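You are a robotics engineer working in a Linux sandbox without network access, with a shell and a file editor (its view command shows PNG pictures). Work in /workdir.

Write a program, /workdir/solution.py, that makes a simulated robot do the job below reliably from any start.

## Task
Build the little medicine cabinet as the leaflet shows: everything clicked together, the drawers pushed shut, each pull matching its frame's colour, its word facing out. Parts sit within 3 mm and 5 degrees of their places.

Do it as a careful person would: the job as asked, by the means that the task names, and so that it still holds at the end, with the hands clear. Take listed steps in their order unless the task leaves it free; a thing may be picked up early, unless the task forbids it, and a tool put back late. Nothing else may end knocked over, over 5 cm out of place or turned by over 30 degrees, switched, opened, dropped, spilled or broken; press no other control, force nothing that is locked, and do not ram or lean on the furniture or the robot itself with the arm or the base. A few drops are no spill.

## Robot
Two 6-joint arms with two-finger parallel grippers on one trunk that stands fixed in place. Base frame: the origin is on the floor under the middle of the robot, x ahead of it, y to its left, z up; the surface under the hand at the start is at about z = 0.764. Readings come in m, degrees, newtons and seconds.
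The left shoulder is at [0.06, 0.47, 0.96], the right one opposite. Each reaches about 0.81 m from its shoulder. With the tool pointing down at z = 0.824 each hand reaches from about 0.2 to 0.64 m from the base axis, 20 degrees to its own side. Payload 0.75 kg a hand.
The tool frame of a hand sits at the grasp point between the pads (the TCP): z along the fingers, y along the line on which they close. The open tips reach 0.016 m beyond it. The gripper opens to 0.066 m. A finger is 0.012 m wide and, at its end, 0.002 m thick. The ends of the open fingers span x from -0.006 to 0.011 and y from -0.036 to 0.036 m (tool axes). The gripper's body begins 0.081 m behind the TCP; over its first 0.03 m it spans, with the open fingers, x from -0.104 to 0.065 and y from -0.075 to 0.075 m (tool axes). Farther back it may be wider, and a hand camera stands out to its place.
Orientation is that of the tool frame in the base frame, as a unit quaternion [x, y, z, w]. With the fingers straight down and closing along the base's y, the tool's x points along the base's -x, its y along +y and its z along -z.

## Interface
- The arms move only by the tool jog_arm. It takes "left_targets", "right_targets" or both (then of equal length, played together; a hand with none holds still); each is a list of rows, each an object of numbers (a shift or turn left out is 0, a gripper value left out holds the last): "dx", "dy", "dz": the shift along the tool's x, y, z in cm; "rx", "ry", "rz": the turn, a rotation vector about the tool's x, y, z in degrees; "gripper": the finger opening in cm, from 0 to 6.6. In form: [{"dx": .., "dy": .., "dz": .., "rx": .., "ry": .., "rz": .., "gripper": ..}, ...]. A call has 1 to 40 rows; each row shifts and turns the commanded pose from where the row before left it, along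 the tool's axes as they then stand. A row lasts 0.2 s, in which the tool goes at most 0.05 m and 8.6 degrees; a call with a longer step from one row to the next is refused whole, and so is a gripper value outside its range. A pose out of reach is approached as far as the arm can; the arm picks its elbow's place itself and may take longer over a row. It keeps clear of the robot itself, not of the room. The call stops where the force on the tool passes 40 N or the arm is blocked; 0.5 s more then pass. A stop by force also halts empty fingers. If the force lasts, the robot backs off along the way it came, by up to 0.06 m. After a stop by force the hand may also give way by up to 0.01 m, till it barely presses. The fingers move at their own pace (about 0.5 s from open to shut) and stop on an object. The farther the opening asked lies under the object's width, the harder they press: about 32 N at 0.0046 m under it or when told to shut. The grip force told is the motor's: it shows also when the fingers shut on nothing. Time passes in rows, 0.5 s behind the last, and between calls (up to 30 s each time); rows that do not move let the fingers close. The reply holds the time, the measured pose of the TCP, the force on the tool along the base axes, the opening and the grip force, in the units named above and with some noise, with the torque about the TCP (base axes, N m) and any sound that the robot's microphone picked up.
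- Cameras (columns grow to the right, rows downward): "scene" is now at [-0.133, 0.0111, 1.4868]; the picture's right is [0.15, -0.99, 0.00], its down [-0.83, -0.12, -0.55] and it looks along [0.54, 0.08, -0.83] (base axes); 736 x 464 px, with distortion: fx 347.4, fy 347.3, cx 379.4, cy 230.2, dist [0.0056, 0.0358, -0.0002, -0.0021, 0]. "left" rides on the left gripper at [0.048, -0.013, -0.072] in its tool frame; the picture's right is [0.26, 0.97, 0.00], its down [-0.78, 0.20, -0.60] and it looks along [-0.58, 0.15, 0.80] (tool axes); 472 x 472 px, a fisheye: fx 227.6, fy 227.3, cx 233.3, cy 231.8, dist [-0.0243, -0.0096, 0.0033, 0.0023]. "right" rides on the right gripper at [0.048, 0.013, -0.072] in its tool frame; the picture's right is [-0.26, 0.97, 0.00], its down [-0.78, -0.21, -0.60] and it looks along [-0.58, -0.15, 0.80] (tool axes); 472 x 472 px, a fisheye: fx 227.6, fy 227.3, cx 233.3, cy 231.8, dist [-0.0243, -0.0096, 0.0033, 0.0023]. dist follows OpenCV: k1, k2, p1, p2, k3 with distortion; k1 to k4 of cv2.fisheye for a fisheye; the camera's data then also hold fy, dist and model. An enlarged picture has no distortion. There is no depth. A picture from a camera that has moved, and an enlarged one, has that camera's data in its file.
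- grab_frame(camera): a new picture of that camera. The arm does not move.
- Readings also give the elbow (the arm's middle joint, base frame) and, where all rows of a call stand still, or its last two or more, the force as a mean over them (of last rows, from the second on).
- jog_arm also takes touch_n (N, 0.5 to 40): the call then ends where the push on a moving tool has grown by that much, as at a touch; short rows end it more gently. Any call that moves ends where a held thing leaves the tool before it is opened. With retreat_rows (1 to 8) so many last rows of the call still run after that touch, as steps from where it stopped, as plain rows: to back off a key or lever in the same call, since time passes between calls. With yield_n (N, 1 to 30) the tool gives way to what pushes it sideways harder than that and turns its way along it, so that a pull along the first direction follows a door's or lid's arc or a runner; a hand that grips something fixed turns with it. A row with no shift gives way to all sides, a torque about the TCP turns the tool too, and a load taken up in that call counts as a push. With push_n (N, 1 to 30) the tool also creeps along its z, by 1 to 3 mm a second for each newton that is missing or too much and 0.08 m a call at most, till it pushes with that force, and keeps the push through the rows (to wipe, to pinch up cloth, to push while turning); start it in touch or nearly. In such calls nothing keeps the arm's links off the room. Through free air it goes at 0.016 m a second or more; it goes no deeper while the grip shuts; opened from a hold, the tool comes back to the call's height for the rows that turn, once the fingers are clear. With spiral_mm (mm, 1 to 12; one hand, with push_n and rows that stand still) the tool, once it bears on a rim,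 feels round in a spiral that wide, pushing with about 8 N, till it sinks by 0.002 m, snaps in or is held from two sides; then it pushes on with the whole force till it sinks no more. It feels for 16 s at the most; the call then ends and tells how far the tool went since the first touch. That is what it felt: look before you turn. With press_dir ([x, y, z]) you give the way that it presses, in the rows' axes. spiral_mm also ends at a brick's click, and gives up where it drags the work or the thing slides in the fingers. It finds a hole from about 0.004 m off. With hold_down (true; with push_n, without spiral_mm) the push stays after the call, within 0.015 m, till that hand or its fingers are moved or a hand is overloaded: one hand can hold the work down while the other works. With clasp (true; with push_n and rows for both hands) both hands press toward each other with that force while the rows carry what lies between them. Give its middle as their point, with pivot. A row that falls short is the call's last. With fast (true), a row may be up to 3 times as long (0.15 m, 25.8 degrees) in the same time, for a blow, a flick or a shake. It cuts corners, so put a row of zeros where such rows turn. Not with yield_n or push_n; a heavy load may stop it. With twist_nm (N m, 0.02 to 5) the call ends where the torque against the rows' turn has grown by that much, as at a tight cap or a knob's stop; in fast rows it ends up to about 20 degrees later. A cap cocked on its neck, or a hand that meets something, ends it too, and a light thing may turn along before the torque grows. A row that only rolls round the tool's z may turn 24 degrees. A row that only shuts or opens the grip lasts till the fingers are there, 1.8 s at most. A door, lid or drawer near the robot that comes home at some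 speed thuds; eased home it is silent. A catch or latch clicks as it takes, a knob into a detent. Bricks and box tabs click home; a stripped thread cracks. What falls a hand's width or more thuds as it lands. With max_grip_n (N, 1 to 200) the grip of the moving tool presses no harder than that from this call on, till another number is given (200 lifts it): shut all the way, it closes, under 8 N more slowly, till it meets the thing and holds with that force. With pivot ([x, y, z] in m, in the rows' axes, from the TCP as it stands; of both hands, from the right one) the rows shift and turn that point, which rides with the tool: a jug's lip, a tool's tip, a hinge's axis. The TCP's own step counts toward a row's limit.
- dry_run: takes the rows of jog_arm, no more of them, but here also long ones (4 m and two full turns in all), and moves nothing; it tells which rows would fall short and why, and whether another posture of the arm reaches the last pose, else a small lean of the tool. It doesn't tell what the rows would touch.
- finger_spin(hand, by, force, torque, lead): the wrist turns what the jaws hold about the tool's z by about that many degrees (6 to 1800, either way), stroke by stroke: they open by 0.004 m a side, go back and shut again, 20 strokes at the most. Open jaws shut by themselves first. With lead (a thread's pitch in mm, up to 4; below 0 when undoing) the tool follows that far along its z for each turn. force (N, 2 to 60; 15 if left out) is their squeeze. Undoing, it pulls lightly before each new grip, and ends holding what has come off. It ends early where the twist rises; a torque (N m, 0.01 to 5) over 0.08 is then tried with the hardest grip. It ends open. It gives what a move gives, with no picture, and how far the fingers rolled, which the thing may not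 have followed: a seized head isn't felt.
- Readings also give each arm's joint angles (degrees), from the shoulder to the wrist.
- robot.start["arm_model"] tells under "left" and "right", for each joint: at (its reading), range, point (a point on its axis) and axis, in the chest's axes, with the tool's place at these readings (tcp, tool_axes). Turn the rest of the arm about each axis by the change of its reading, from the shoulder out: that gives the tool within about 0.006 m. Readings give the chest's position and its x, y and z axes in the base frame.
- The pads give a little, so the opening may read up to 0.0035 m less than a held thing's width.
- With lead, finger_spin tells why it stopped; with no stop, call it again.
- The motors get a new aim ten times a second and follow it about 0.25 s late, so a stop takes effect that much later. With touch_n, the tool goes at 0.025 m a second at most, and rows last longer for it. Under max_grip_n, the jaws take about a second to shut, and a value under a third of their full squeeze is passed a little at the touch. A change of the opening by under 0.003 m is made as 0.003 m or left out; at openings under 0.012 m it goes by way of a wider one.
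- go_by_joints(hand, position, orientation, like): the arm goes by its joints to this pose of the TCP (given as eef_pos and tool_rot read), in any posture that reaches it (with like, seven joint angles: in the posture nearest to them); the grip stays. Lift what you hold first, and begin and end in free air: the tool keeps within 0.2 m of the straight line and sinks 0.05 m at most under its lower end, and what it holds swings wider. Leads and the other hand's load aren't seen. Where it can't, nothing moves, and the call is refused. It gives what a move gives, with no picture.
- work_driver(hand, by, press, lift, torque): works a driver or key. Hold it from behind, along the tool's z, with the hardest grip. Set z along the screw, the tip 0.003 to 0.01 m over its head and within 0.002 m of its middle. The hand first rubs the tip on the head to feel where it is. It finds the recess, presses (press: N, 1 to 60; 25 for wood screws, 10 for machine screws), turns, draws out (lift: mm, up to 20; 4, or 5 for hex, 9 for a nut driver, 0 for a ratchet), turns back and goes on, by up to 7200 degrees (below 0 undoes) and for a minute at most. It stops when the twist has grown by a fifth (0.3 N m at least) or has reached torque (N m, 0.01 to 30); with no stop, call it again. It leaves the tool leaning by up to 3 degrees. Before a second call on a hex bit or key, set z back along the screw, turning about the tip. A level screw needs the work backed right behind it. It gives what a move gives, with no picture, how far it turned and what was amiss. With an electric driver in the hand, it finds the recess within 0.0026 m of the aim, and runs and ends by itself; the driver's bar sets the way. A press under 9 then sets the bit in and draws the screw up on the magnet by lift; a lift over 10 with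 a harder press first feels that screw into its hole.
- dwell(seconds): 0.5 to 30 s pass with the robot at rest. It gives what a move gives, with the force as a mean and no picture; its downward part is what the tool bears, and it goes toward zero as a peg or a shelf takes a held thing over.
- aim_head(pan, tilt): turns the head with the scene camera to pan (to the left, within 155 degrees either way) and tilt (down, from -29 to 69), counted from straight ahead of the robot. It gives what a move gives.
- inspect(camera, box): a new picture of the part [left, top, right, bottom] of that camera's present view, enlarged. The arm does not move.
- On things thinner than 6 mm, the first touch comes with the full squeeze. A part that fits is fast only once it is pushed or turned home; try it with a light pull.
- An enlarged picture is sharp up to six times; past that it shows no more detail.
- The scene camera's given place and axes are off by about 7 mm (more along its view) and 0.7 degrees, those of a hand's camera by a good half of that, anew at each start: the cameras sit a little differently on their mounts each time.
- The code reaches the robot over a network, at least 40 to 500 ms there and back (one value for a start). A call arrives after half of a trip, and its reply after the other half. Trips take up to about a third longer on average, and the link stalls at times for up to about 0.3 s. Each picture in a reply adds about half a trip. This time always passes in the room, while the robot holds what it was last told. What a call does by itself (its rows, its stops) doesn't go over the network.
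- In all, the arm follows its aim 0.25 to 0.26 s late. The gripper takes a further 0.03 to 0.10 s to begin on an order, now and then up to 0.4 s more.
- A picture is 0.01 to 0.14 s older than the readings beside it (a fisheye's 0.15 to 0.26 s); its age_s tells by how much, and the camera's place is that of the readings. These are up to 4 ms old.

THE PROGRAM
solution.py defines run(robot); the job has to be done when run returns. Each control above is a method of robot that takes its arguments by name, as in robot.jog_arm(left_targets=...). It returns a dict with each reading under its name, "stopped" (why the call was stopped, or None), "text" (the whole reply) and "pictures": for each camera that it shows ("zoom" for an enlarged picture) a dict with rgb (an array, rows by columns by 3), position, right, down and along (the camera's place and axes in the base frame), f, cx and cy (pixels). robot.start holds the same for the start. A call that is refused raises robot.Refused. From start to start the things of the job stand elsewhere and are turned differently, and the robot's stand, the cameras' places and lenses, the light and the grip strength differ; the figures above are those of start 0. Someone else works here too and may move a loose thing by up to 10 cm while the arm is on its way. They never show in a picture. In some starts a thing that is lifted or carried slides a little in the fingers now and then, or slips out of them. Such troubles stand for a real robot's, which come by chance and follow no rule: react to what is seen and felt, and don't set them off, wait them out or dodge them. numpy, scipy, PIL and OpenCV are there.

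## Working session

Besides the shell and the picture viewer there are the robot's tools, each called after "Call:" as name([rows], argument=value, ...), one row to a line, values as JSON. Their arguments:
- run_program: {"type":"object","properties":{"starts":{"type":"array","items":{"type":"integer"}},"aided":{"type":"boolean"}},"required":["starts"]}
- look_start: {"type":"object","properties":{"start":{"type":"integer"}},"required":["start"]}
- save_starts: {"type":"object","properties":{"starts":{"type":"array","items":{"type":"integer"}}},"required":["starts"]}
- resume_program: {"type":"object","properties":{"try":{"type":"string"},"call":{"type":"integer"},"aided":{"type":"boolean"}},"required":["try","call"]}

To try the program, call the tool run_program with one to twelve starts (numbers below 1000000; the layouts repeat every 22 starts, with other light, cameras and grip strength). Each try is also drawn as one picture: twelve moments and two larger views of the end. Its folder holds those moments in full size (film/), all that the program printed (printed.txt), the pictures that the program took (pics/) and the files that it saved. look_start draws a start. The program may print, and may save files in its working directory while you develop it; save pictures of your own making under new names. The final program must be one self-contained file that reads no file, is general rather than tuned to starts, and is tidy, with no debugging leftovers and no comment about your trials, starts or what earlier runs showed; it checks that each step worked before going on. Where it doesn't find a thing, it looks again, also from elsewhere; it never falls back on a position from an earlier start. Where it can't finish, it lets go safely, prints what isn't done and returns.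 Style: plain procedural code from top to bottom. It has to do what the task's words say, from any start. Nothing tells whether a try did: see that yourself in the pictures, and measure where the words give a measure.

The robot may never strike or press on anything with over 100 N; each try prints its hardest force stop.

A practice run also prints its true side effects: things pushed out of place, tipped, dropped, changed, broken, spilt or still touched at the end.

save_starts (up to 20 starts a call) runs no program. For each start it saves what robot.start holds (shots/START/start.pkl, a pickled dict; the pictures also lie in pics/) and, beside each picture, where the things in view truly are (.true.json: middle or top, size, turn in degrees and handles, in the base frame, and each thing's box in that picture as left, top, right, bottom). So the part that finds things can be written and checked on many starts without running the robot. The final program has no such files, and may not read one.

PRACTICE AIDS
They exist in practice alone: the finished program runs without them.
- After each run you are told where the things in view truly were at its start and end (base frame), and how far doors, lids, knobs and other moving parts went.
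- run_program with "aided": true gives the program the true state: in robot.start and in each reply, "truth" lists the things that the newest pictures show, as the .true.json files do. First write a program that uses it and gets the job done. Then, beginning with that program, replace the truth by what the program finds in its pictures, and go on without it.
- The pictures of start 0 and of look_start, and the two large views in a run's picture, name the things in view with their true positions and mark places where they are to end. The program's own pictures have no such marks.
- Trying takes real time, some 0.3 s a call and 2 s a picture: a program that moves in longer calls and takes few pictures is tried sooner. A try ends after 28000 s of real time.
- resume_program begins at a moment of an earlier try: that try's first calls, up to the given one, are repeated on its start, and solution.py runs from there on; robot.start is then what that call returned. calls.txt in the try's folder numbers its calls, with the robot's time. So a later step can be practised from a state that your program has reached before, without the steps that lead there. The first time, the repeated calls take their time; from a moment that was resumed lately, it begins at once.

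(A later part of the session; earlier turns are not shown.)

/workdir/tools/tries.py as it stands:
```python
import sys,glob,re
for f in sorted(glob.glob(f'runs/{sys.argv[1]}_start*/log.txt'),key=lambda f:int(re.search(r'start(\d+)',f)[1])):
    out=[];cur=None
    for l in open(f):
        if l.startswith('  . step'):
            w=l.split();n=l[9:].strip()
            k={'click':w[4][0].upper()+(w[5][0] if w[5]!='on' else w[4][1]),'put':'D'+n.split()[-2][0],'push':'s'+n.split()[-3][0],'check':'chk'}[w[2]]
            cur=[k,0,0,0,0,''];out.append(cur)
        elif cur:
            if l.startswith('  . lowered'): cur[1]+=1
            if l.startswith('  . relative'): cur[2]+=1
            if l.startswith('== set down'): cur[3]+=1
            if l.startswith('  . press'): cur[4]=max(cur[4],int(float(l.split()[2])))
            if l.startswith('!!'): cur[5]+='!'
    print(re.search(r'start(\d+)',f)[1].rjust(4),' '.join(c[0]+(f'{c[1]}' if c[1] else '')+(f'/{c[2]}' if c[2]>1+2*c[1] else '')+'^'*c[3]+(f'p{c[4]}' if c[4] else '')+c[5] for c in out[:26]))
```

Call:
run_program(starts=[62,63,66,67,68,69,70,71,72,73,74,75], aided=true)

```text
start 62: the program ran to its end; ended at 1627 s after 718 calls; force stops 0; side effects: none; picture: runs/043_start62/film.png
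truly, at the start (base frame, m): blue drawer frame middle [0.442, 0.224, 0.801], turned -90.0 degrees; small drawer middle [0.338, 0.519, 0.794], turned -90.0 degrees; small drawer middle [0.338, 0.374, 0.794], turned -90.0 degrees; small drawer middle [0.333, 0.05, 0.794], turned 123.0 degrees; green drawer frame middle [0.502, 0.373, 0.8], turned -90.0 degrees; yellow drawer frame middle [0.503, 0.518, 0.8], turned -90.0 degrees; cabinet top middle [0.502, 0.073, 0.783], turned -90.0 degrees; carrying handle middle [0.536, -0.067, 0.794], turned -90.0 degrees; blue drawer pull middle [0.435, -0.126, 0.781], turned 169.0 degrees; green drawer pull middle [0.375, -0.131, 0.781], turned -117.0 degrees; yellow drawer pull middle [0.306, -0.093, 0.781], turned -139.0 degrees; medicine cabinet kit board middle [0.412, 0.224, 0.768], turned -90.0 degrees; medicine cabinet leaflet middle [0.706, 0.277, 0.897], turned -91.0 degrees
truly, at the end (base frame, m): blue drawer frame middle [0.453, 0.233, 0.801], turned -86.0 degrees; small drawer middle [0.439, 0.233, 0.904], turned -87.0 degrees; small drawer middle [0.439, 0.233, 0.853], turned -87.0 degrees; small drawer middle [0.439, 0.231, 0.803], turned -86.0 degrees; green drawer frame middle [0.453, 0.233, 0.852], turned -87.0 degrees; yellow drawer frame middle [0.453, 0.233, 0.902], turned -87.0 degrees; cabinet top middle [0.453, 0.233, 0.935], turned -87.0 degrees; carrying handle middle [0.453, 0.233, 0.954], turned -87.0 degrees; blue drawer pull middle [0.381, 0.228, 0.797], turned -86.0 degrees; green drawer pull middle [0.381, 0.229, 0.847], turned -86.0 degrees; yellow drawer pull middle [0.381, 0.229, 0.897], turned -86.0 degrees; yellow t-shirt middle [0.376, -0.428, 0.775], its own corners (two of the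 hem, then the upper outer ends) [[0.486, -0.4, 0.777], [0.485, -0.475, 0.772], [0.406, -0.494, 0.773], [0.406, -0.364, 0.775]], the middle of its top edge [0.488, -0.423, 0.773], 29% lying open; right tool box catch middle [0.638, -0.427, 0.896], turned to 0.0 degrees (shut 0.0, open 100.0); medicine cabinet kit board middle [0.412, 0.224, 0.768], turned -90.0 degrees
truly, parts that move: right tool box catch turns from 0 (shut) to 100 (open) degrees: 0 at the start, 0 to 0 on the way, 0 at the end
left: [] ['the green pull is not where it was']

start 63: the program ran to its end; ended at 1254 s after 663 calls; force stops 0; side effects: none; picture: runs/043_start63/film.png
truly, at the start (base frame, m): blue drawer frame middle [0.445, 0.22, 0.801], turned -90.0 degrees; small drawer middle [0.341, 0.515, 0.794], turned -90.0 degrees; small drawer middle [0.34, 0.37, 0.794], turned -90.0 degrees; small drawer middle [0.34, 0.07, 0.794], turned -90.0 degrees; green drawer frame middle [0.505, 0.37, 0.8], turned -90.0 degrees; yellow drawer frame middle [0.505, 0.515, 0.8], turned -90.0 degrees; cabinet top middle [0.505, 0.07, 0.783], turned -90.0 degrees; carrying handle middle [0.54, -0.07, 0.794], turned -90.0 degrees; blue drawer pull middle [0.388, -0.129, 0.781], turned 76.0 degrees; green drawer pull middle [0.261, -0.112, 0.781], turned 75.0 degrees; yellow drawer pull middle [0.283, -0.029, 0.781], turned 2.0 degrees; medicine cabinet kit board middle [0.415, 0.22, 0.768], turned -90.0 degrees; medicine cabinet leaflet middle [0.704, 0.216, 0.897], turned -89.0 degrees
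truly, at the end (base frame, m): blue drawer frame middle [0.461, 0.224, 0.801], turned -85.0 degrees; small drawer middle [0.446, 0.224, 0.904], turned -85.0 degrees; small drawer middle [0.446, 0.223, 0.853], turned -85.0 degrees; small drawer middle [0.446, 0.223, 0.803], turned -85.0 degrees; green drawer frame middle [0.461, 0.224, 0.852], turned -85.0 degrees; yellow drawer frame middle [0.461, 0.224, 0.902], turned -85.0 degrees; cabinet top middle [0.461, 0.224, 0.935], turned -85.0 degrees; carrying handle middle [0.461, 0.224, 0.954], turned -85.0 degrees; blue drawer pull middle [0.389, 0.218, 0.797], turned -85.0 degrees; green drawer pull middle [0.389, 0.218, 0.847], turned -84.0 degrees; yellow drawer pull middle [0.389, 0.218, 0.897], turned -84.0 degrees; yellow t-shirt middle [0.376, -0.428, 0.775], its own corners (two of the hem, then the upper outer ends) [[0.486, -0.4, 0.777], [0.485, -0.475, 0.772], [0.406, -0.494, 0.773], [0.406, -0.364, 0.775]], the middle of its top edge [0.488, -0.423, 0.773], 29% lying open; right tool box catch middle [0.638, -0.427, 0.896], turned to 0.0 degrees (shut 0.0, open 100.0); medicine cabinet kit board middle [0.415, 0.22, 0.768], turned -90.0 degrees
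truly, parts that move: right tool box catch turns from 0 (shut) to 100 (open) degrees: 0 at the start, 0 to 0 on the way, 0 at the end
left: [] []

start 66: the program ran to its end; ended at 1577 s after 715 calls; force stops 0; side effects: none; picture: runs/043_start66/film.png
truly, at the start (base frame, m): blue drawer frame middle [0.445, 0.22, 0.801], turned -90.0 degrees; small drawer middle [0.34, 0.515, 0.794], turned -90.0 degrees; small drawer middle [0.34, 0.37, 0.794], turned -90.0 degrees; small drawer middle [0.34, 0.07, 0.794], turned -90.0 degrees; green drawer frame middle [0.505, 0.37, 0.8], turned -90.0 degrees; yellow drawer frame middle [0.505, 0.515, 0.8], turned -90.0 degrees; cabinet top middle [0.505, 0.07, 0.783], turned -90.0 degrees; carrying handle middle [0.54, -0.07, 0.794], turned -90.0 degrees; blue drawer pull middle [0.274, -0.076, 0.781], turned 165.0 degrees; green drawer pull middle [0.488, -0.024, 0.781], turned 57.0 degrees; yellow drawer pull middle [0.414, -0.082, 0.781], turned 6.0 degrees; medicine cabinet kit board middle [0.415, 0.22, 0.768], turned -90.0 degrees
truly, at the end (base frame, m): blue drawer frame middle [0.456, 0.228, 0.801], turned -88.0 degrees; small drawer middle [0.441, 0.229, 0.904], turned -88.0 degrees; small drawer middle [0.441, 0.228, 0.853], turned -88.0 degrees; small drawer middle [0.441, 0.228, 0.803], turned -88.0 degrees; green drawer frame middle [0.456, 0.228, 0.852], turned -88.0 degrees; yellow drawer frame middle [0.456, 0.228, 0.902], turned -88.0 degrees; cabinet top middle [0.456, 0.228, 0.935], turned -88.0 degrees; carrying handle middle [0.456, 0.228, 0.954], turned -89.0 degrees; blue drawer pull middle [0.384, 0.227, 0.797], turned -88.0 degrees; green drawer pull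 middle [0.384, 0.227, 0.847], turned -88.0 degrees; yellow drawer pull middle [0.384, 0.227, 0.897], turned -87.0 degrees; yellow t-shirt middle [0.377, -0.427, 0.775], its own corners (two of the hem, then the upper outer ends) [[0.486, -0.4, 0.777], [0.485, -0.475, 0.772], [0.406, -0.494, 0.773], [0.406, -0.364, 0.775]], the middle of its top edge [0.488, -0.423, 0.773], 29% lying open; right tool box catch middle [0.638, -0.427, 0.896], turned to 0.0 degrees (shut 0.0, open 100.0); medicine cabinet kit board middle [0.415, 0.22, 0.768], turned -90.0 degrees
truly, parts that move: right tool box catch turns from 0 (shut) to 100 (open) degrees: 0 at the start, 0 to 0 on the way, 0 at the end
left: [] []

start 67: the program ran to its end; ended at 1753 s after 729 calls; force stops 0; side effects: none; picture: runs/043_start67/film.png
truly, at the start (base frame, m): blue drawer frame middle [0.443, 0.213, 0.801], turned -90.0 degrees; small drawer middle [0.339, 0.508, 0.794], turned -90.0 degrees; small drawer middle [0.338, 0.363, 0.794], turned -90.0 degrees; small drawer middle [0.338, 0.063, 0.794], turned -90.0 degrees; green drawer frame middle [0.503, 0.363, 0.8], turned -90.0 degrees; yellow drawer frame middle [0.503, 0.508, 0.8], turned -90.0 degrees; cabinet top middle [0.503, 0.063, 0.783], turned -90.0 degrees; carrying handle middle [0.538, -0.077, 0.794], turned -90.0 degrees; blue drawer pull middle [0.373, -0.124, 0.781], turned 134.0 degrees; green drawer pull middle [0.373, -0.023, 0.781], turned -29.0 degrees; yellow drawer pull middle [0.278, -0.112, 0.781], turned 81.0 degrees; medicine cabinet kit board middle [0.413, 0.213, 0.768], turned -90.0 degrees
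truly, at the end (base frame, m): blue drawer frame middle [0.474, 0.238, 0.801], turned -88.0 degrees; small drawer middle [0.459, 0.237, 0.904], turned -88.0 degrees; small drawer middle [0.459, 0.237, 0.853], turned -88.0 degrees; small drawer middle [0.459, 0.237, 0.803], turned -88.0 degrees; green drawer frame middle [0.474, 0.238, 0.852], turned -88.0 degrees; yellow drawer frame middle [0.474, 0.238, 0.902], turned -88.0 degrees; cabinet top middle [0.474, 0.238, 0.935], turned -88.0 degrees; carrying handle middle [0.474, 0.238, 0.954], turned -88.0 degrees; blue drawer pull middle [0.402, 0.235, 0.797], turned -87.0 degrees; green drawer pull middle [0.401, 0.235, 0.847], turned -87.0 degrees; yellow drawer pull middle [0.402, 0.235, 0.897], turned -87.0 degrees; yellow t-shirt middle [0.377, -0.427, 0.775], its own corners (two of the hem, then the upper outer ends) [[0.486, -0.4, 0.777], [0.485, -0.475, 0.772], [0.406, -0.494, 0.773], [0.406, -0.364, 0.775]], the middle of its top edge [0.488, -0.423, 0.773], 29% lying open; right tool box catch middle [0.638, -0.427, 0.896], turned to 0.0 degrees (shut 0.0, open 100.0); medicine cabinet kit board middle [0.413, 0.213, 0.768], turned -90.0 degrees
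truly, parts that move: right tool box catch turns from 0 (shut) to 100 (open) degrees: 0 at the start, 0 to 0 on the way, 0 at the end
left: [] ['the left arm was stopped: stopped in row 6 (left hand): the held thing left the tool; the commanded pose is now the measured one', 'the left arm was stopped: stopped in row 7 (left hand): the held thing left the tool; the commanded pose is now the measured one']

start 68: the program ran to its end; ended at 1346 s after 698 calls; force stops 0; side effects: none; picture: runs/043_start68/film.png
truly, at the start (base frame, m): blue drawer frame middle [0.445, 0.22, 0.801], turned -90.0 degrees; small drawer middle [0.34, 0.515, 0.794], turned -90.0 degrees; small drawer middle [0.34, 0.37, 0.794], turned -90.0 degrees; small drawer middle [0.334, 0.061, 0.794], turned 7.0 degrees; green drawer frame middle [0.505, 0.37, 0.8], turned -90.0 degrees; yellow drawer frame middle [0.505, 0.515, 0.8], turned -90.0 degrees; cabinet top middle [0.496, 0.061, 0.783], turned -143.0 degrees; carrying handle middle [0.54, -0.07, 0.794], turned -90.0 degrees; blue drawer pull middle [0.404, -0.117, 0.781], turned 158.0 degrees; green drawer pull middle [0.472, -0.091, 0.781], turned 61.0 degrees; yellow drawer pull middle [0.262, -0.09, 0.781], turned -102.0 degrees; medicine cabinet kit board middle [0.415, 0.22, 0.768], turned -90.0 degrees; medicine cabinet leaflet middle [0.705, 0.22, 0.897], turned -90.0 degrees
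truly, at the end (base frame, m): blue drawer frame middle [0.455, 0.223, 0.801], turned -86.0 degrees; small drawer middle [0.44, 0.222, 0.904], turned -86.0 degrees; small drawer middle [0.44, 0.223, 0.853], turned -86.0 degrees; small drawer middle [0.44, 0.222, 0.803], turned -86.0 degrees; green drawer frame middle [0.455, 0.223, 0.852], turned -86.0 degrees; yellow drawer frame middle [0.455, 0.223, 0.902], turned -86.0 degrees; cabinet top middle [0.455, 0.223, 0.935], turned -86.0 degrees; carrying handle middle [0.455, 0.223, 0.954], turned -86.0 degrees; blue drawer pull middle [0.383, 0.218, 0.797], turned -85.0 degrees; green drawer pull middle [0.383, 0.219, 0.847], turned -85.0 degrees; yellow drawer pull middle [0.383, 0.218, 0.897], turned -85.0 degrees; yellow t-shirt middle [0.377, -0.427, 0.775], its own corners (two of the hem, then the upper outer ends) [[0.486, -0.4, 0.777], [0.485, -0.475, 0.772], [0.406, -0.494, 0.773], [0.406, -0.364, 0.775]], the middle of its top edge [0.488, -0.423, 0.773], 29% lying open; right tool box catch middle [0.638, -0.427, 0.896], turned to 0.0 degrees (shut 0.0, open 100.0); medicine cabinet kit board middle [0.415, 0.22, 0.768], turned -90.0 degrees
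truly, parts that move: right tool box catch turns from 0 (shut) to 100 (open) degrees: 0 at the start, 0 to 0 on the way, 0 at the end
left: [] []

start 69: the program ran to its end; ended at 1416 s after 675 calls; force stops 0; side effects: none; picture: runs/043_start69/film.png
truly, at the start (base frame, m): blue drawer frame middle [0.445, 0.22, 0.801], turned -90.0 degrees; small drawer middle [0.341, 0.515, 0.794], turned -90.0 degrees; small drawer middle [0.34, 0.37, 0.794], turned -90.0 degrees; small drawer middle [0.34, 0.07, 0.794], turned -90.0 degrees; green drawer frame middle [0.505, 0.37, 0.8], turned -90.0 degrees; yellow drawer frame middle [0.505, 0.515, 0.8], turned -90.0 degrees; cabinet top middle [0.505, 0.07, 0.783], turned -90.0 degrees; carrying handle middle [0.54, -0.07, 0.794], turned -90.0 degrees; blue drawer pull middle [0.419, -0.043, 0.781], turned -49.0 degrees; green drawer pull middle [0.487, -0.108, 0.781], turned -54.0 degrees; yellow drawer pull middle [0.283, -0.094, 0.781], turned 108.0 degrees; medicine cabinet kit board middle [0.415, 0.22, 0.768], turned -90.0 degrees; medicine cabinet leaflet middle [0.703, 0.21, 0.897], turned -92.0 degrees
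truly, at the end (base frame, m): blue drawer frame middle [0.45, 0.221, 0.801], turned -87.0 degrees; small drawer middle [0.435, 0.221, 0.904], turned -88.0 degrees; small drawer middle [0.435, 0.221, 0.853], turned -87.0 degrees; small drawer middle [0.435, 0.22, 0.803], turned -87.0 degrees; green drawer frame middle [0.45, 0.221, 0.852], turned -88.0 degrees; yellow drawer frame middle [0.45, 0.221, 0.902], turned -88.0 degrees; cabinet top middle [0.45, 0.221, 0.935], turned -88.0 degrees; carrying handle middle [0.45, 0.221, 0.954], turned -88.0 degrees; blue drawer pull middle [0.378, 0.218, 0.797], turned -87.0 degrees; green drawer pull middle [0.378, 0.218, 0.847], turned -87.0 degrees; yellow drawer pull middle [0.378, 0.219, 0.897], turned -88.0 degrees; yellow t-shirt middle [0.376, -0.428, 0.775], its own corners (two of the hem, then the upper outer ends) [[0.486, -0.4, 0.777], [0.485, -0.475, 0.772], [0.406, -0.494, 0.773], [0.406, -0.364, 0.775]], the middle of its top edge [0.488, -0.423, 0.773], 29% lying open; right tool box catch middle [0.638, -0.427, 0.896], turned to 0.0 degrees (shut 0.0, open 100.0); medicine cabinet kit board middle [0.415, 0.22, 0.768], turned -90.0 degrees
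truly, parts that move: right tool box catch turns from 0 (shut) to 100 (open) degrees: 0 at the start, 0 to 0 on the way, 0 at the end
left: [] ['the green frame is not where it was']

start 70: the program ran to its end; ended at 1429 s after 702 calls; force stops 0; side effects: none; picture: runs/043_start70/film.png
truly, at the start (base frame, m): blue drawer frame middle [0.445, 0.12, 0.801], turned -90.0 degrees; small drawer middle [0.34, 0.415, 0.794], turned -90.0 degrees; small drawer middle [0.34, 0.27, 0.794], turned -90.0 degrees; small drawer middle [0.302, -0.056, 0.794], turned -178.0 degrees; green drawer frame middle [0.505, 0.27, 0.8], turned -90.0 degrees; yellow drawer frame middle [0.505, 0.415, 0.8], turned -90.0 degrees; cabinet top middle [0.505, -0.03, 0.783], turned -90.0 degrees; carrying handle middle [0.54, -0.17, 0.794], turned -90.0 degrees; blue drawer pull middle [0.393, -0.079, 0.781], turned 136.0 degrees; green drawer pull middle [0.445, -0.128, 0.781], turned 76.0 degrees; yellow drawer pull middle [0.306, -0.183, 0.781], turned -108.0 degrees; medicine cabinet kit board middle [0.415, 0.12, 0.768], turned -90.0 degrees; medicine cabinet leaflet middle [0.704, 0.134, 0.897], turned -89.0 degrees
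truly, at the end (base frame, m): blue drawer frame middle [0.452, 0.124, 0.801], turned -88.0 degrees; small drawer middle [0.437, 0.124, 0.904], turned -88.0 degrees; small drawer middle [0.438, 0.124, 0.853], turned -88.0 degrees; small drawer middle [0.438, 0.123, 0.803], turned -88.0 degrees; green drawer frame middle [0.452, 0.124, 0.852], turned -88.0 degrees; yellow drawer frame middle [0.452, 0.124, 0.902], turned -88.0 degrees; cabinet top middle [0.452, 0.124, 0.935], turned -88.0 degrees; carrying handle middle [0.452, 0.124, 0.954], turned -88.0 degrees; blue drawer pull middle [0.38, 0.12, 0.797], turned -87.0 degrees; green drawer pull middle [0.38, 0.122, 0.847], turned -87.0 degrees; yellow drawer pull middle [0.38, 0.122, 0.897], turned -87.0 degrees; yellow t-shirt middle [0.377, -0.527, 0.775], its own corners (two of the hem, then the upper outer ends) [[0.486, -0.5, 0.777], [0.485, -0.575, 0.772], [0.406, -0.594, 0.773], [0.406, -0.464, 0.775]], the middle of its top edge [0.488, -0.523, 0.773], 29% lying open; right tool box catch middle [0.638, -0.527, 0.896], turned to 0.0 degrees (shut 0.0, open 100.0)
truly, parts that move: right tool box catch turns from 0 (shut) to 100 (open) degrees: 0 at the start, 0 to 0 on the way, 0 at the end
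left: [] ['the green frame is not where it was']

start 71: the program ran to its end; ended at 1505 s after 680 calls; force stops 0; side effects: none; picture: runs/043_start71/film.png
truly, at the start (base frame, m): blue drawer frame middle [0.445, 0.22, 0.801], turned -90.0 degrees; small drawer middle [0.341, 0.515, 0.794], turned -90.0 degrees; small drawer middle [0.34, 0.37, 0.794], turned -90.0 degrees; small drawer middle [0.291, 0.043, 0.794], turned 176.0 degrees; green drawer frame middle [0.505, 0.37, 0.8], turned -90.0 degrees; yellow drawer frame middle [0.505, 0.515, 0.8], turned -90.0 degrees; cabinet top middle [0.505, 0.07, 0.783], turned -90.0 degrees; carrying handle middle [0.54, -0.07, 0.794], turned -90.0 degrees; blue drawer pull middle [0.411, 0.062, 0.781], turned 1.0 degrees; green drawer pull middle [0.41, 0.02, 0.781], turned -4.0 degrees; yellow drawer pull middle [0.404, -0.071, 0.781], turned 116.0 degrees; medicine cabinet kit board middle [0.415, 0.22, 0.768], turned -90.0 degrees; medicine cabinet leaflet middle [0.706, 0.23, 0.897], turned -90.0 degrees
truly, at the end (base frame, m): blue drawer frame middle [0.454, 0.226, 0.801], turned -87.0 degrees; small drawer middle [0.44, 0.226, 0.904], turned -87.0 degrees; small drawer middle [0.44, 0.226, 0.853], turned -87.0 degrees; small drawer middle [0.44, 0.225, 0.803], turned -87.0 degrees; green drawer frame middle [0.454, 0.226, 0.852], turned -87.0 degrees; yellow drawer frame middle [0.454, 0.226, 0.902], turned -87.0 degrees; cabinet top middle [0.454, 0.226, 0.935], turned -87.0 degrees; carrying handle middle [0.454, 0.226, 0.954], turned -87.0 degrees; blue drawer pull middle [0.382, 0.222, 0.797], turned -86.0 degrees; green drawer pull middle [0.382, 0.222, 0.847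], turned -86.0 degrees; yellow drawer pull middle [0.382, 0.222, 0.897], turned -86.0 degrees; yellow t-shirt middle [0.376, -0.428, 0.775], its own corners (two of the hem, then the upper outer ends) [[0.486, -0.4, 0.777], [0.485, -0.475, 0.772], [0.406, -0.494, 0.773], [0.406, -0.364, 0.775]], the middle of its top edge [0.488, -0.423, 0.773], 29% lying open; right tool box catch middle [0.638, -0.427, 0.896], turned to 0.0 degrees (shut 0.0, open 100.0); medicine cabinet kit board middle [0.415, 0.22, 0.768], turned -90.0 degrees
truly, parts that move: right tool box catch turns from 0 (shut) to 100 (open) degrees: 0 at the start, 0 to 0 on the way, 0 at the end
left: [] []

start 72: the program ran to its end; ended at 1558 s after 760 calls; force stops 0; side effects: none; picture: runs/043_start72/film.png
truly, at the start (base frame, m): blue drawer frame middle [0.439, 0.227, 0.801], turned -90.0 degrees; small drawer middle [0.335, 0.522, 0.794], turned -90.0 degrees; small drawer middle [0.334, 0.377, 0.794], turned -90.0 degrees; small drawer middle [0.282, 0.052, 0.794], turned -172.0 degrees; green drawer frame middle [0.499, 0.377, 0.8], turned -90.0 degrees; yellow drawer frame middle [0.499, 0.522, 0.8], turned -90.0 degrees; cabinet top middle [0.439, 0.079, 0.783], turned 177.0 degrees; carrying handle middle [0.533, -0.063, 0.794], turned -90.0 degrees; blue drawer pull middle [0.323, -0.132, 0.781], turned 25.0 degrees; green drawer pull middle [0.397, -0.074, 0.781], turned -153.0 degrees; yellow drawer pull middle [0.491, -0.08, 0.781], turned -61.0 degrees; medicine cabinet kit board middle [0.409, 0.227, 0.768], turned -90.0 degrees
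truly, at the end (base frame, m): blue drawer frame middle [0.48, 0.234, 0.801], turned -90.0 degrees; small drawer middle [0.466, 0.234, 0.904], turned -90.0 degrees; small drawer middle [0.466, 0.234, 0.853], turned -90.0 degrees; small drawer middle [0.466, 0.234, 0.803], turned -90.0 degrees; green drawer frame middle [0.48, 0.234, 0.852], turned -90.0 degrees; yellow drawer frame middle [0.48, 0.234, 0.902], turned -90.0 degrees; cabinet top middle [0.48, 0.234, 0.935], turned -90.0 degrees; carrying handle middle [0.48, 0.234, 0.954], turned -90.0 degrees; blue drawer pull middle [0.408, 0.233, 0.797], turned -90.0 degrees; green drawer pull middle [0.408, 0.234, 0.847], turned -88.0 degrees; yellow drawer pull middle [0.408, 0.234, 0.897], turned -89.0 degrees; yellow t-shirt middle [0.376, -0.428, 0.775], its own corners (two of the hem, then the upper outer ends) [[0.486, -0.4, 0.777], [0.485, -0.475, 0.772], [0.406, -0.494, 0.773], [0.406, -0.364, 0.775]], the middle of its top edge [0.488, -0.423, 0.773], 29% lying open; right tool box catch middle [0.638, -0.427, 0.896], turned to 0.0 degrees (shut 0.0, open 100.0); medicine cabinet kit board middle [0.409, 0.227, 0.768], turned -90.0 degrees
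truly, parts that move: right tool box catch turns from 0 (shut) to 100 (open) degrees: 0 at the start, 0 to 0 on the way, 0 at the end
left: [] []

start 73: the program ran to its end; ended at 1573 s after 693 calls; force stops 0; side effects: none; picture: runs/043_start73/film.png
truly, at the start (base frame, m): blue drawer frame middle [0.443, 0.222, 0.801], turned -90.0 degrees; small drawer middle [0.339, 0.517, 0.794], turned -90.0 degrees; small drawer middle [0.339, 0.372, 0.794], turned -90.0 degrees; small drawer middle [0.307, 0.06, 0.794], turned 63.0 degrees; green drawer frame middle [0.503, 0.372, 0.8], turned -90.0 degrees; yellow drawer frame middle [0.503, 0.517, 0.8], turned -90.0 degrees; cabinet top middle [0.503, 0.072, 0.783], turned -90.0 degrees; carrying handle middle [0.538, -0.068, 0.794], turned -90.0 degrees; blue drawer pull middle [0.374, -0.103, 0.781], turned -123.0 degrees; green drawer pull middle [0.413, -0.051, 0.781], turned 157.0 degrees; yellow drawer pull middle [0.326, -0.12, 0.781], turned -96.0 degrees; medicine cabinet kit board middle [0.413, 0.222, 0.768], turned -90.0 degrees; medicine cabinet leaflet middle [0.705, 0.22, 0.897], turned -90.0 degrees
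truly, at the end (base frame, m): blue drawer frame middle [0.446, 0.227, 0.801], turned -89.0 degrees; small drawer middle [0.431, 0.228, 0.904], turned -89.0 degrees; small drawer middle [0.431, 0.227, 0.853], turned -89.0 degrees; small drawer middle [0.431, 0.226, 0.803], turned -89.0 degrees; green drawer frame middle [0.446, 0.227, 0.852], turned -89.0 degrees; yellow drawer frame middle [0.446, 0.227, 0.902], turned -89.0 degrees; cabinet top middle [0.446, 0.227, 0.935], turned -89.0 degrees; carrying handle middle [0.446, 0.227, 0.954], turned -89.0 degrees; blue drawer pull middle [0.374, 0.225, 0.797], turned -89.0 degrees; green drawer pull middle [0.374, 0.226, 0.847], turned -88.0 degrees; yellow drawer pull middle [0.374, 0.227, 0.897], turned -88.0 degrees; yellow t-shirt middle [0.377, -0.427, 0.775], its own corners (two of the hem, then the upper outer ends) [[0.486, -0.4, 0.777], [0.485, -0.475, 0.772], [0.406, -0.494, 0.773], [0.406, -0.364, 0.775]], the middle of its top edge [0.488, -0.423, 0.773], 29% lying open; right tool box catch middle [0.638, -0.427, 0.896], turned to 0.0 degrees (shut 0.0, open 100.0); medicine cabinet kit board middle [0.413, 0.222, 0.768], turned -90.0 degrees
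truly, parts that move: right tool box catch turns from 0 (shut) to 100 (open) degrees: 0 at the start, 0 to 0 on the way, 0 at the end
left: [] []

start 74: the program ran to its end; ended at 1426 s after 712 calls; force stops 0; side effects: none; picture: runs/043_start74/film.png
truly, at the start (base frame, m): blue drawer frame middle [0.445, 0.12, 0.801], turned -90.0 degrees; small drawer middle [0.34, 0.415, 0.794], turned -90.0 degrees; small drawer middle [0.34, 0.27, 0.794], turned -90.0 degrees; small drawer middle [0.34, -0.03, 0.794], turned -90.0 degrees; green drawer frame middle [0.505, 0.27, 0.8], turned -90.0 degrees; yellow drawer frame middle [0.505, 0.415, 0.8], turned -90.0 degrees; cabinet top middle [0.507, -0.039, 0.783], turned 14.0 degrees; carrying handle middle [0.54, -0.17, 0.794], turned -90.0 degrees; blue drawer pull middle [0.423, -0.205, 0.781], turned -15.0 degrees; green drawer pull middle [0.321, -0.137, 0.781], turned 134.0 degrees; yellow drawer pull middle [0.342, -0.193, 0.781], turned -166.0 degrees; medicine cabinet kit board middle [0.415, 0.12, 0.768], turned -90.0 degrees; medicine cabinet leaflet middle [0.705, 0.12, 0.897], turned -90.0 degrees
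truly, at the end (base frame, m): blue drawer frame middle [0.455, 0.126, 0.801], turned -87.0 degrees; small drawer middle [0.441, 0.126, 0.904], turned -87.0 degrees; small drawer middle [0.441, 0.126, 0.853], turned -87.0 degrees; small drawer middle [0.441, 0.125, 0.803], turned -87.0 degrees; green drawer frame middle [0.455, 0.126, 0.852], turned -87.0 degrees; yellow drawer frame middle [0.455, 0.126, 0.902], turned -87.0 degrees; cabinet top middle [0.455, 0.126, 0.935], turned 93.0 degrees; carrying handle middle [0.455, 0.126, 0.954], turned -87.0 degrees; blue drawer pull middle [0.383, 0.122, 0.797], turned -87.0 degrees; green drawer pull middle [0.383, 0.123, 0.847], turned -86.0 degrees; yellow drawer pull middle [0.383, 0.123, 0.897], turned -86.0 degrees; yellow t-shirt middle [0.376, -0.528, 0.775], its own corners (two of the hem, then the upper outer ends) [[0.486, -0.5, 0.777], [0.485, -0.575, 0.772], [0.406, -0.594, 0.773], [0.406, -0.464, 0.775]], the middle of its top edge [0.488, -0.523, 0.773], 29% lying open; right tool box catch middle [0.638, -0.527, 0.896], turned to 0.0 degrees (shut 0.0, open 100.0)
truly, parts that move: right tool box catch turns from 0 (shut) to 100 (open) degrees: 0 at the start, 0 to 0 on the way, 0 at the end
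left: [] []

start 75: the program ran to its end; ended at 1210 s after 649 calls; force stops 0; side effects: none; picture: runs/043_start75/film.png
truly, at the start (base frame, m): blue drawer frame middle [0.445, 0.22, 0.801], turned -90.0 degrees; small drawer middle [0.341, 0.515, 0.794], turned -90.0 degrees; small drawer middle [0.34, 0.37, 0.794], turned -90.0 degrees; small drawer middle [0.324, 0.057, 0.794], turned -20.0 degrees; green drawer frame middle [0.505, 0.37, 0.8], turned -90.0 degrees; yellow drawer frame middle [0.505, 0.515, 0.8], turned -90.0 degrees; cabinet top middle [0.505, 0.07, 0.783], turned -90.0 degrees; carrying handle middle [0.54, -0.07, 0.794], turned -90.0 degrees; blue drawer pull middle [0.369, -0.066, 0.781], turned -90.0 degrees; green drawer pull middle [0.42, -0.126, 0.781], turned 49.0 degrees; yellow drawer pull middle [0.309, -0.131, 0.781], turned -164.0 degrees; medicine cabinet kit board middle [0.415, 0.22, 0.768], turned -90.0 degrees
truly, at the end (base frame, m): blue drawer frame middle [0.496, 0.224, 0.801], turned -89.0 degrees; small drawer middle [0.341, 0.515, 0.794], turned -90.0 degrees; small drawer middle [0.482, 0.224, 0.853], turned -89.0 degrees; small drawer middle [0.481, 0.224, 0.803], turned -89.0 degrees; green drawer frame middle [0.496, 0.224, 0.852], turned -89.0 degrees; yellow drawer frame middle [0.496, 0.224, 0.902], turned -89.0 degrees; cabinet top middle [0.496, 0.224, 0.935], turned -89.0 degrees; carrying handle middle [0.496, 0.224, 0.954], turned -89.0 degrees; blue drawer pull middle [0.423, 0.223, 0.797], turned -89.0 degrees; green drawer pull middle [0.307, 0.43, 0.781], turned 4.0 degrees; yellow drawer pull middle [0.309, -0.131, 0.781], turned -164.0 degrees; yellow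 t-shirt middle [0.376, -0.428, 0.775], its own corners (two of the hem, then the upper outer ends) [[0.486, -0.4, 0.777], [0.485, -0.475, 0.772], [0.406, -0.494, 0.773], [0.406, -0.364, 0.775]], the middle of its top edge [0.488, -0.423, 0.773], 29% lying open; right tool box catch middle [0.638, -0.427, 0.896], turned to 0.0 degrees (shut 0.0, open 100.0); medicine cabinet kit board middle [0.415, 0.22, 0.768], turned -90.0 degrees
truly, parts that move: right tool box catch turns from 0 (shut) to 100 (open) degrees: 0 at the start, 0 to 0 on the way, 0 at the end
left: ['click the green pull on', 'put a drawer into the yellow frame', 'click the yellow pull on'] ['the place for the green pull is not seen', 'the green pull lies the other way round']
```

```bash
cd /workdir; python3 tools/tries.py 043; grep -n "TROUBLE\|^==\|\. step" runs/043_start75/log.txt | tail -50
```

```text
  62 Gf1p9 Yf1p5 To1p23 Ha1^p5 Db/4 sb sb Bp1^^p19 Dg/6 sg Gp^! Gp1^p19 Dy/5 sy Yp1^^p5 sy sg sb
  63 Gf1p9 Yf1p5 To1p23 Ha1^p15 Db/4 sb sb Bp1^^p21 Dg/6 sg Gp1^p7 Dy/5 sy Yp1^p7 sy sb
  66 Gf1p7 Yf1p7 To1p17 Ha1^p7 Db/4 sb sb Bp1^^p19 sb Dg/6 sg Gp1^^p9 Dy/5 sy Yp1^^p7 sy sg
  67 Gf1p7 Yf1p7 To1p19 Ha1^p11 Db! Db! Db Db/4 sb sb Bp1^^p19 sb Dg/6 sg Gp1^p7 Dy/5 sy Yp1^p9 sy
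  68 Gf1p7 Yf1p7 To1p21 Ha1^p9 Db/4 sb sb Bp1/4^^p17 Dg/6 sg Gp1^^p7 Dy/5 sy Yp1^^p9 sg sb
  69 Gf! Gf1p5 Yf1p7 To1p13 Ha1^p15 Db/4 sb sb Bp1^p5 Dg/6 sg Gp1^^p11 Dy/5 sy Yp1^p7 sy sb
  70 Gf! Gf1p5 Yf1p7 To1p21 Ha1^p19 Db/4 sb sb Bp1^^p17 Dg/6 sg Gp1^^p7 Dy/5 sy Yp1^^p5 sg sb
  71 Gf1p5 Yf1p9 To1p21 Ha1^p7 Db/4 sb sb Bp1^p17 sb Dg/6 sg Gp1^p21 Dy/5 sy Yp1^^p13 sy sg
  72 Gf Gf1p7 Yf1p7 To1p15 Ha2^p21 Db/4 sb sb Bp1^^p19 Dg/6 sg Gp2^^p7 Dy/5 sy Yp1^^p7 sy sg sb
  73 Gf1p7 Yf1p5 To1p15 Ha1^p9 Db/4 sb sb Bp1^^p17 sb Dg/6 sg Gp1^^p5 Dy/5 sy Yp1^^p5 sy sg
  74 Gf2p9 Yf1p3 To1p19 Ha1^p5 Db/4 sb sb Bp1^^p15 Dg/6 sg Gp1^^p9 Dy/5 sy Yp1^p5 sy sg sb
  75 Gf1p5 Yf1p9 To1p17 Ha1^p19 Db/4 sb sb Bp2^p15 sb Dg/6 sg Gp1/9^^! Gp Gp! Gp! Gp! Gp! Gp! Gp! Gp!
218:== refreshed call 82 t=0
219:  . step click the yellow frame on
316:== refreshed call 126 t=0
317:  . step click the top on
424:== refreshed call 181 t=0
425:  . step click the handle on
443:== set down call 198 t=0
536:== refreshed call 241 t=0
537:  . step put a drawer into the blue frame
677:== refreshed call 282 t=0
678:  . step push the drawer in the blue frame shut
703:== refreshed call 295 t=0
704:  . step push the drawer in the blue frame shut
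728:== refreshed call 308 t=0
729:  . step click the blue pull on
747:== set down call 324 t=0
901:== refreshed call 394 t=0
902:  . step push the drawer in the blue frame shut
925:== refreshed call 407 t=0
926:  . step put a drawer into the green frame
1088:== refreshed call 457 t=0
1089:  . step push the drawer in the green frame shut
1114:== refreshed call 470 t=0
1115:  . step click the green pull on
1132:== set down call 487 t=0
1149:== set down call 503 t=0
1388:!! TROUBLE the place for the green pull is not seen call 573
1411:== refreshed call 584 t=0
1412:  . step click the green pull on
1434:== refreshed call 596 t=0
1435:  . step click the green pull on
1443:!! TROUBLE the green pull lies the other way round call 600
1457:== refreshed call 604 t=0
1458:  . step click the green pull on
1466:!! TROUBLE the green pull lies the other way round call 608
1480:== refreshed call 612 t=0
1481:  . step click the green pull on
1489:!! TROUBLE the green pull lies the other way round call 616
1503:== refreshed call 620 t=0
1504:  . step click the green pull on
1512:!! TROUBLE the green pull lies the other way round call 624
1526:== refreshed call 628 t=0
1527:  . step click the green pull on
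1535:!! TROUBLE the green pull lies the other way round call 632
1549:== refreshed call 636 t=0
1550:  . step click the green pull on
1558:!! TROUBLE the green pull lies the other way round call 640
1572:== refreshed call 644 t=0
1573:  . step click the green pull on
1581:!! TROUBLE the green pull lies the other way round call 648
```

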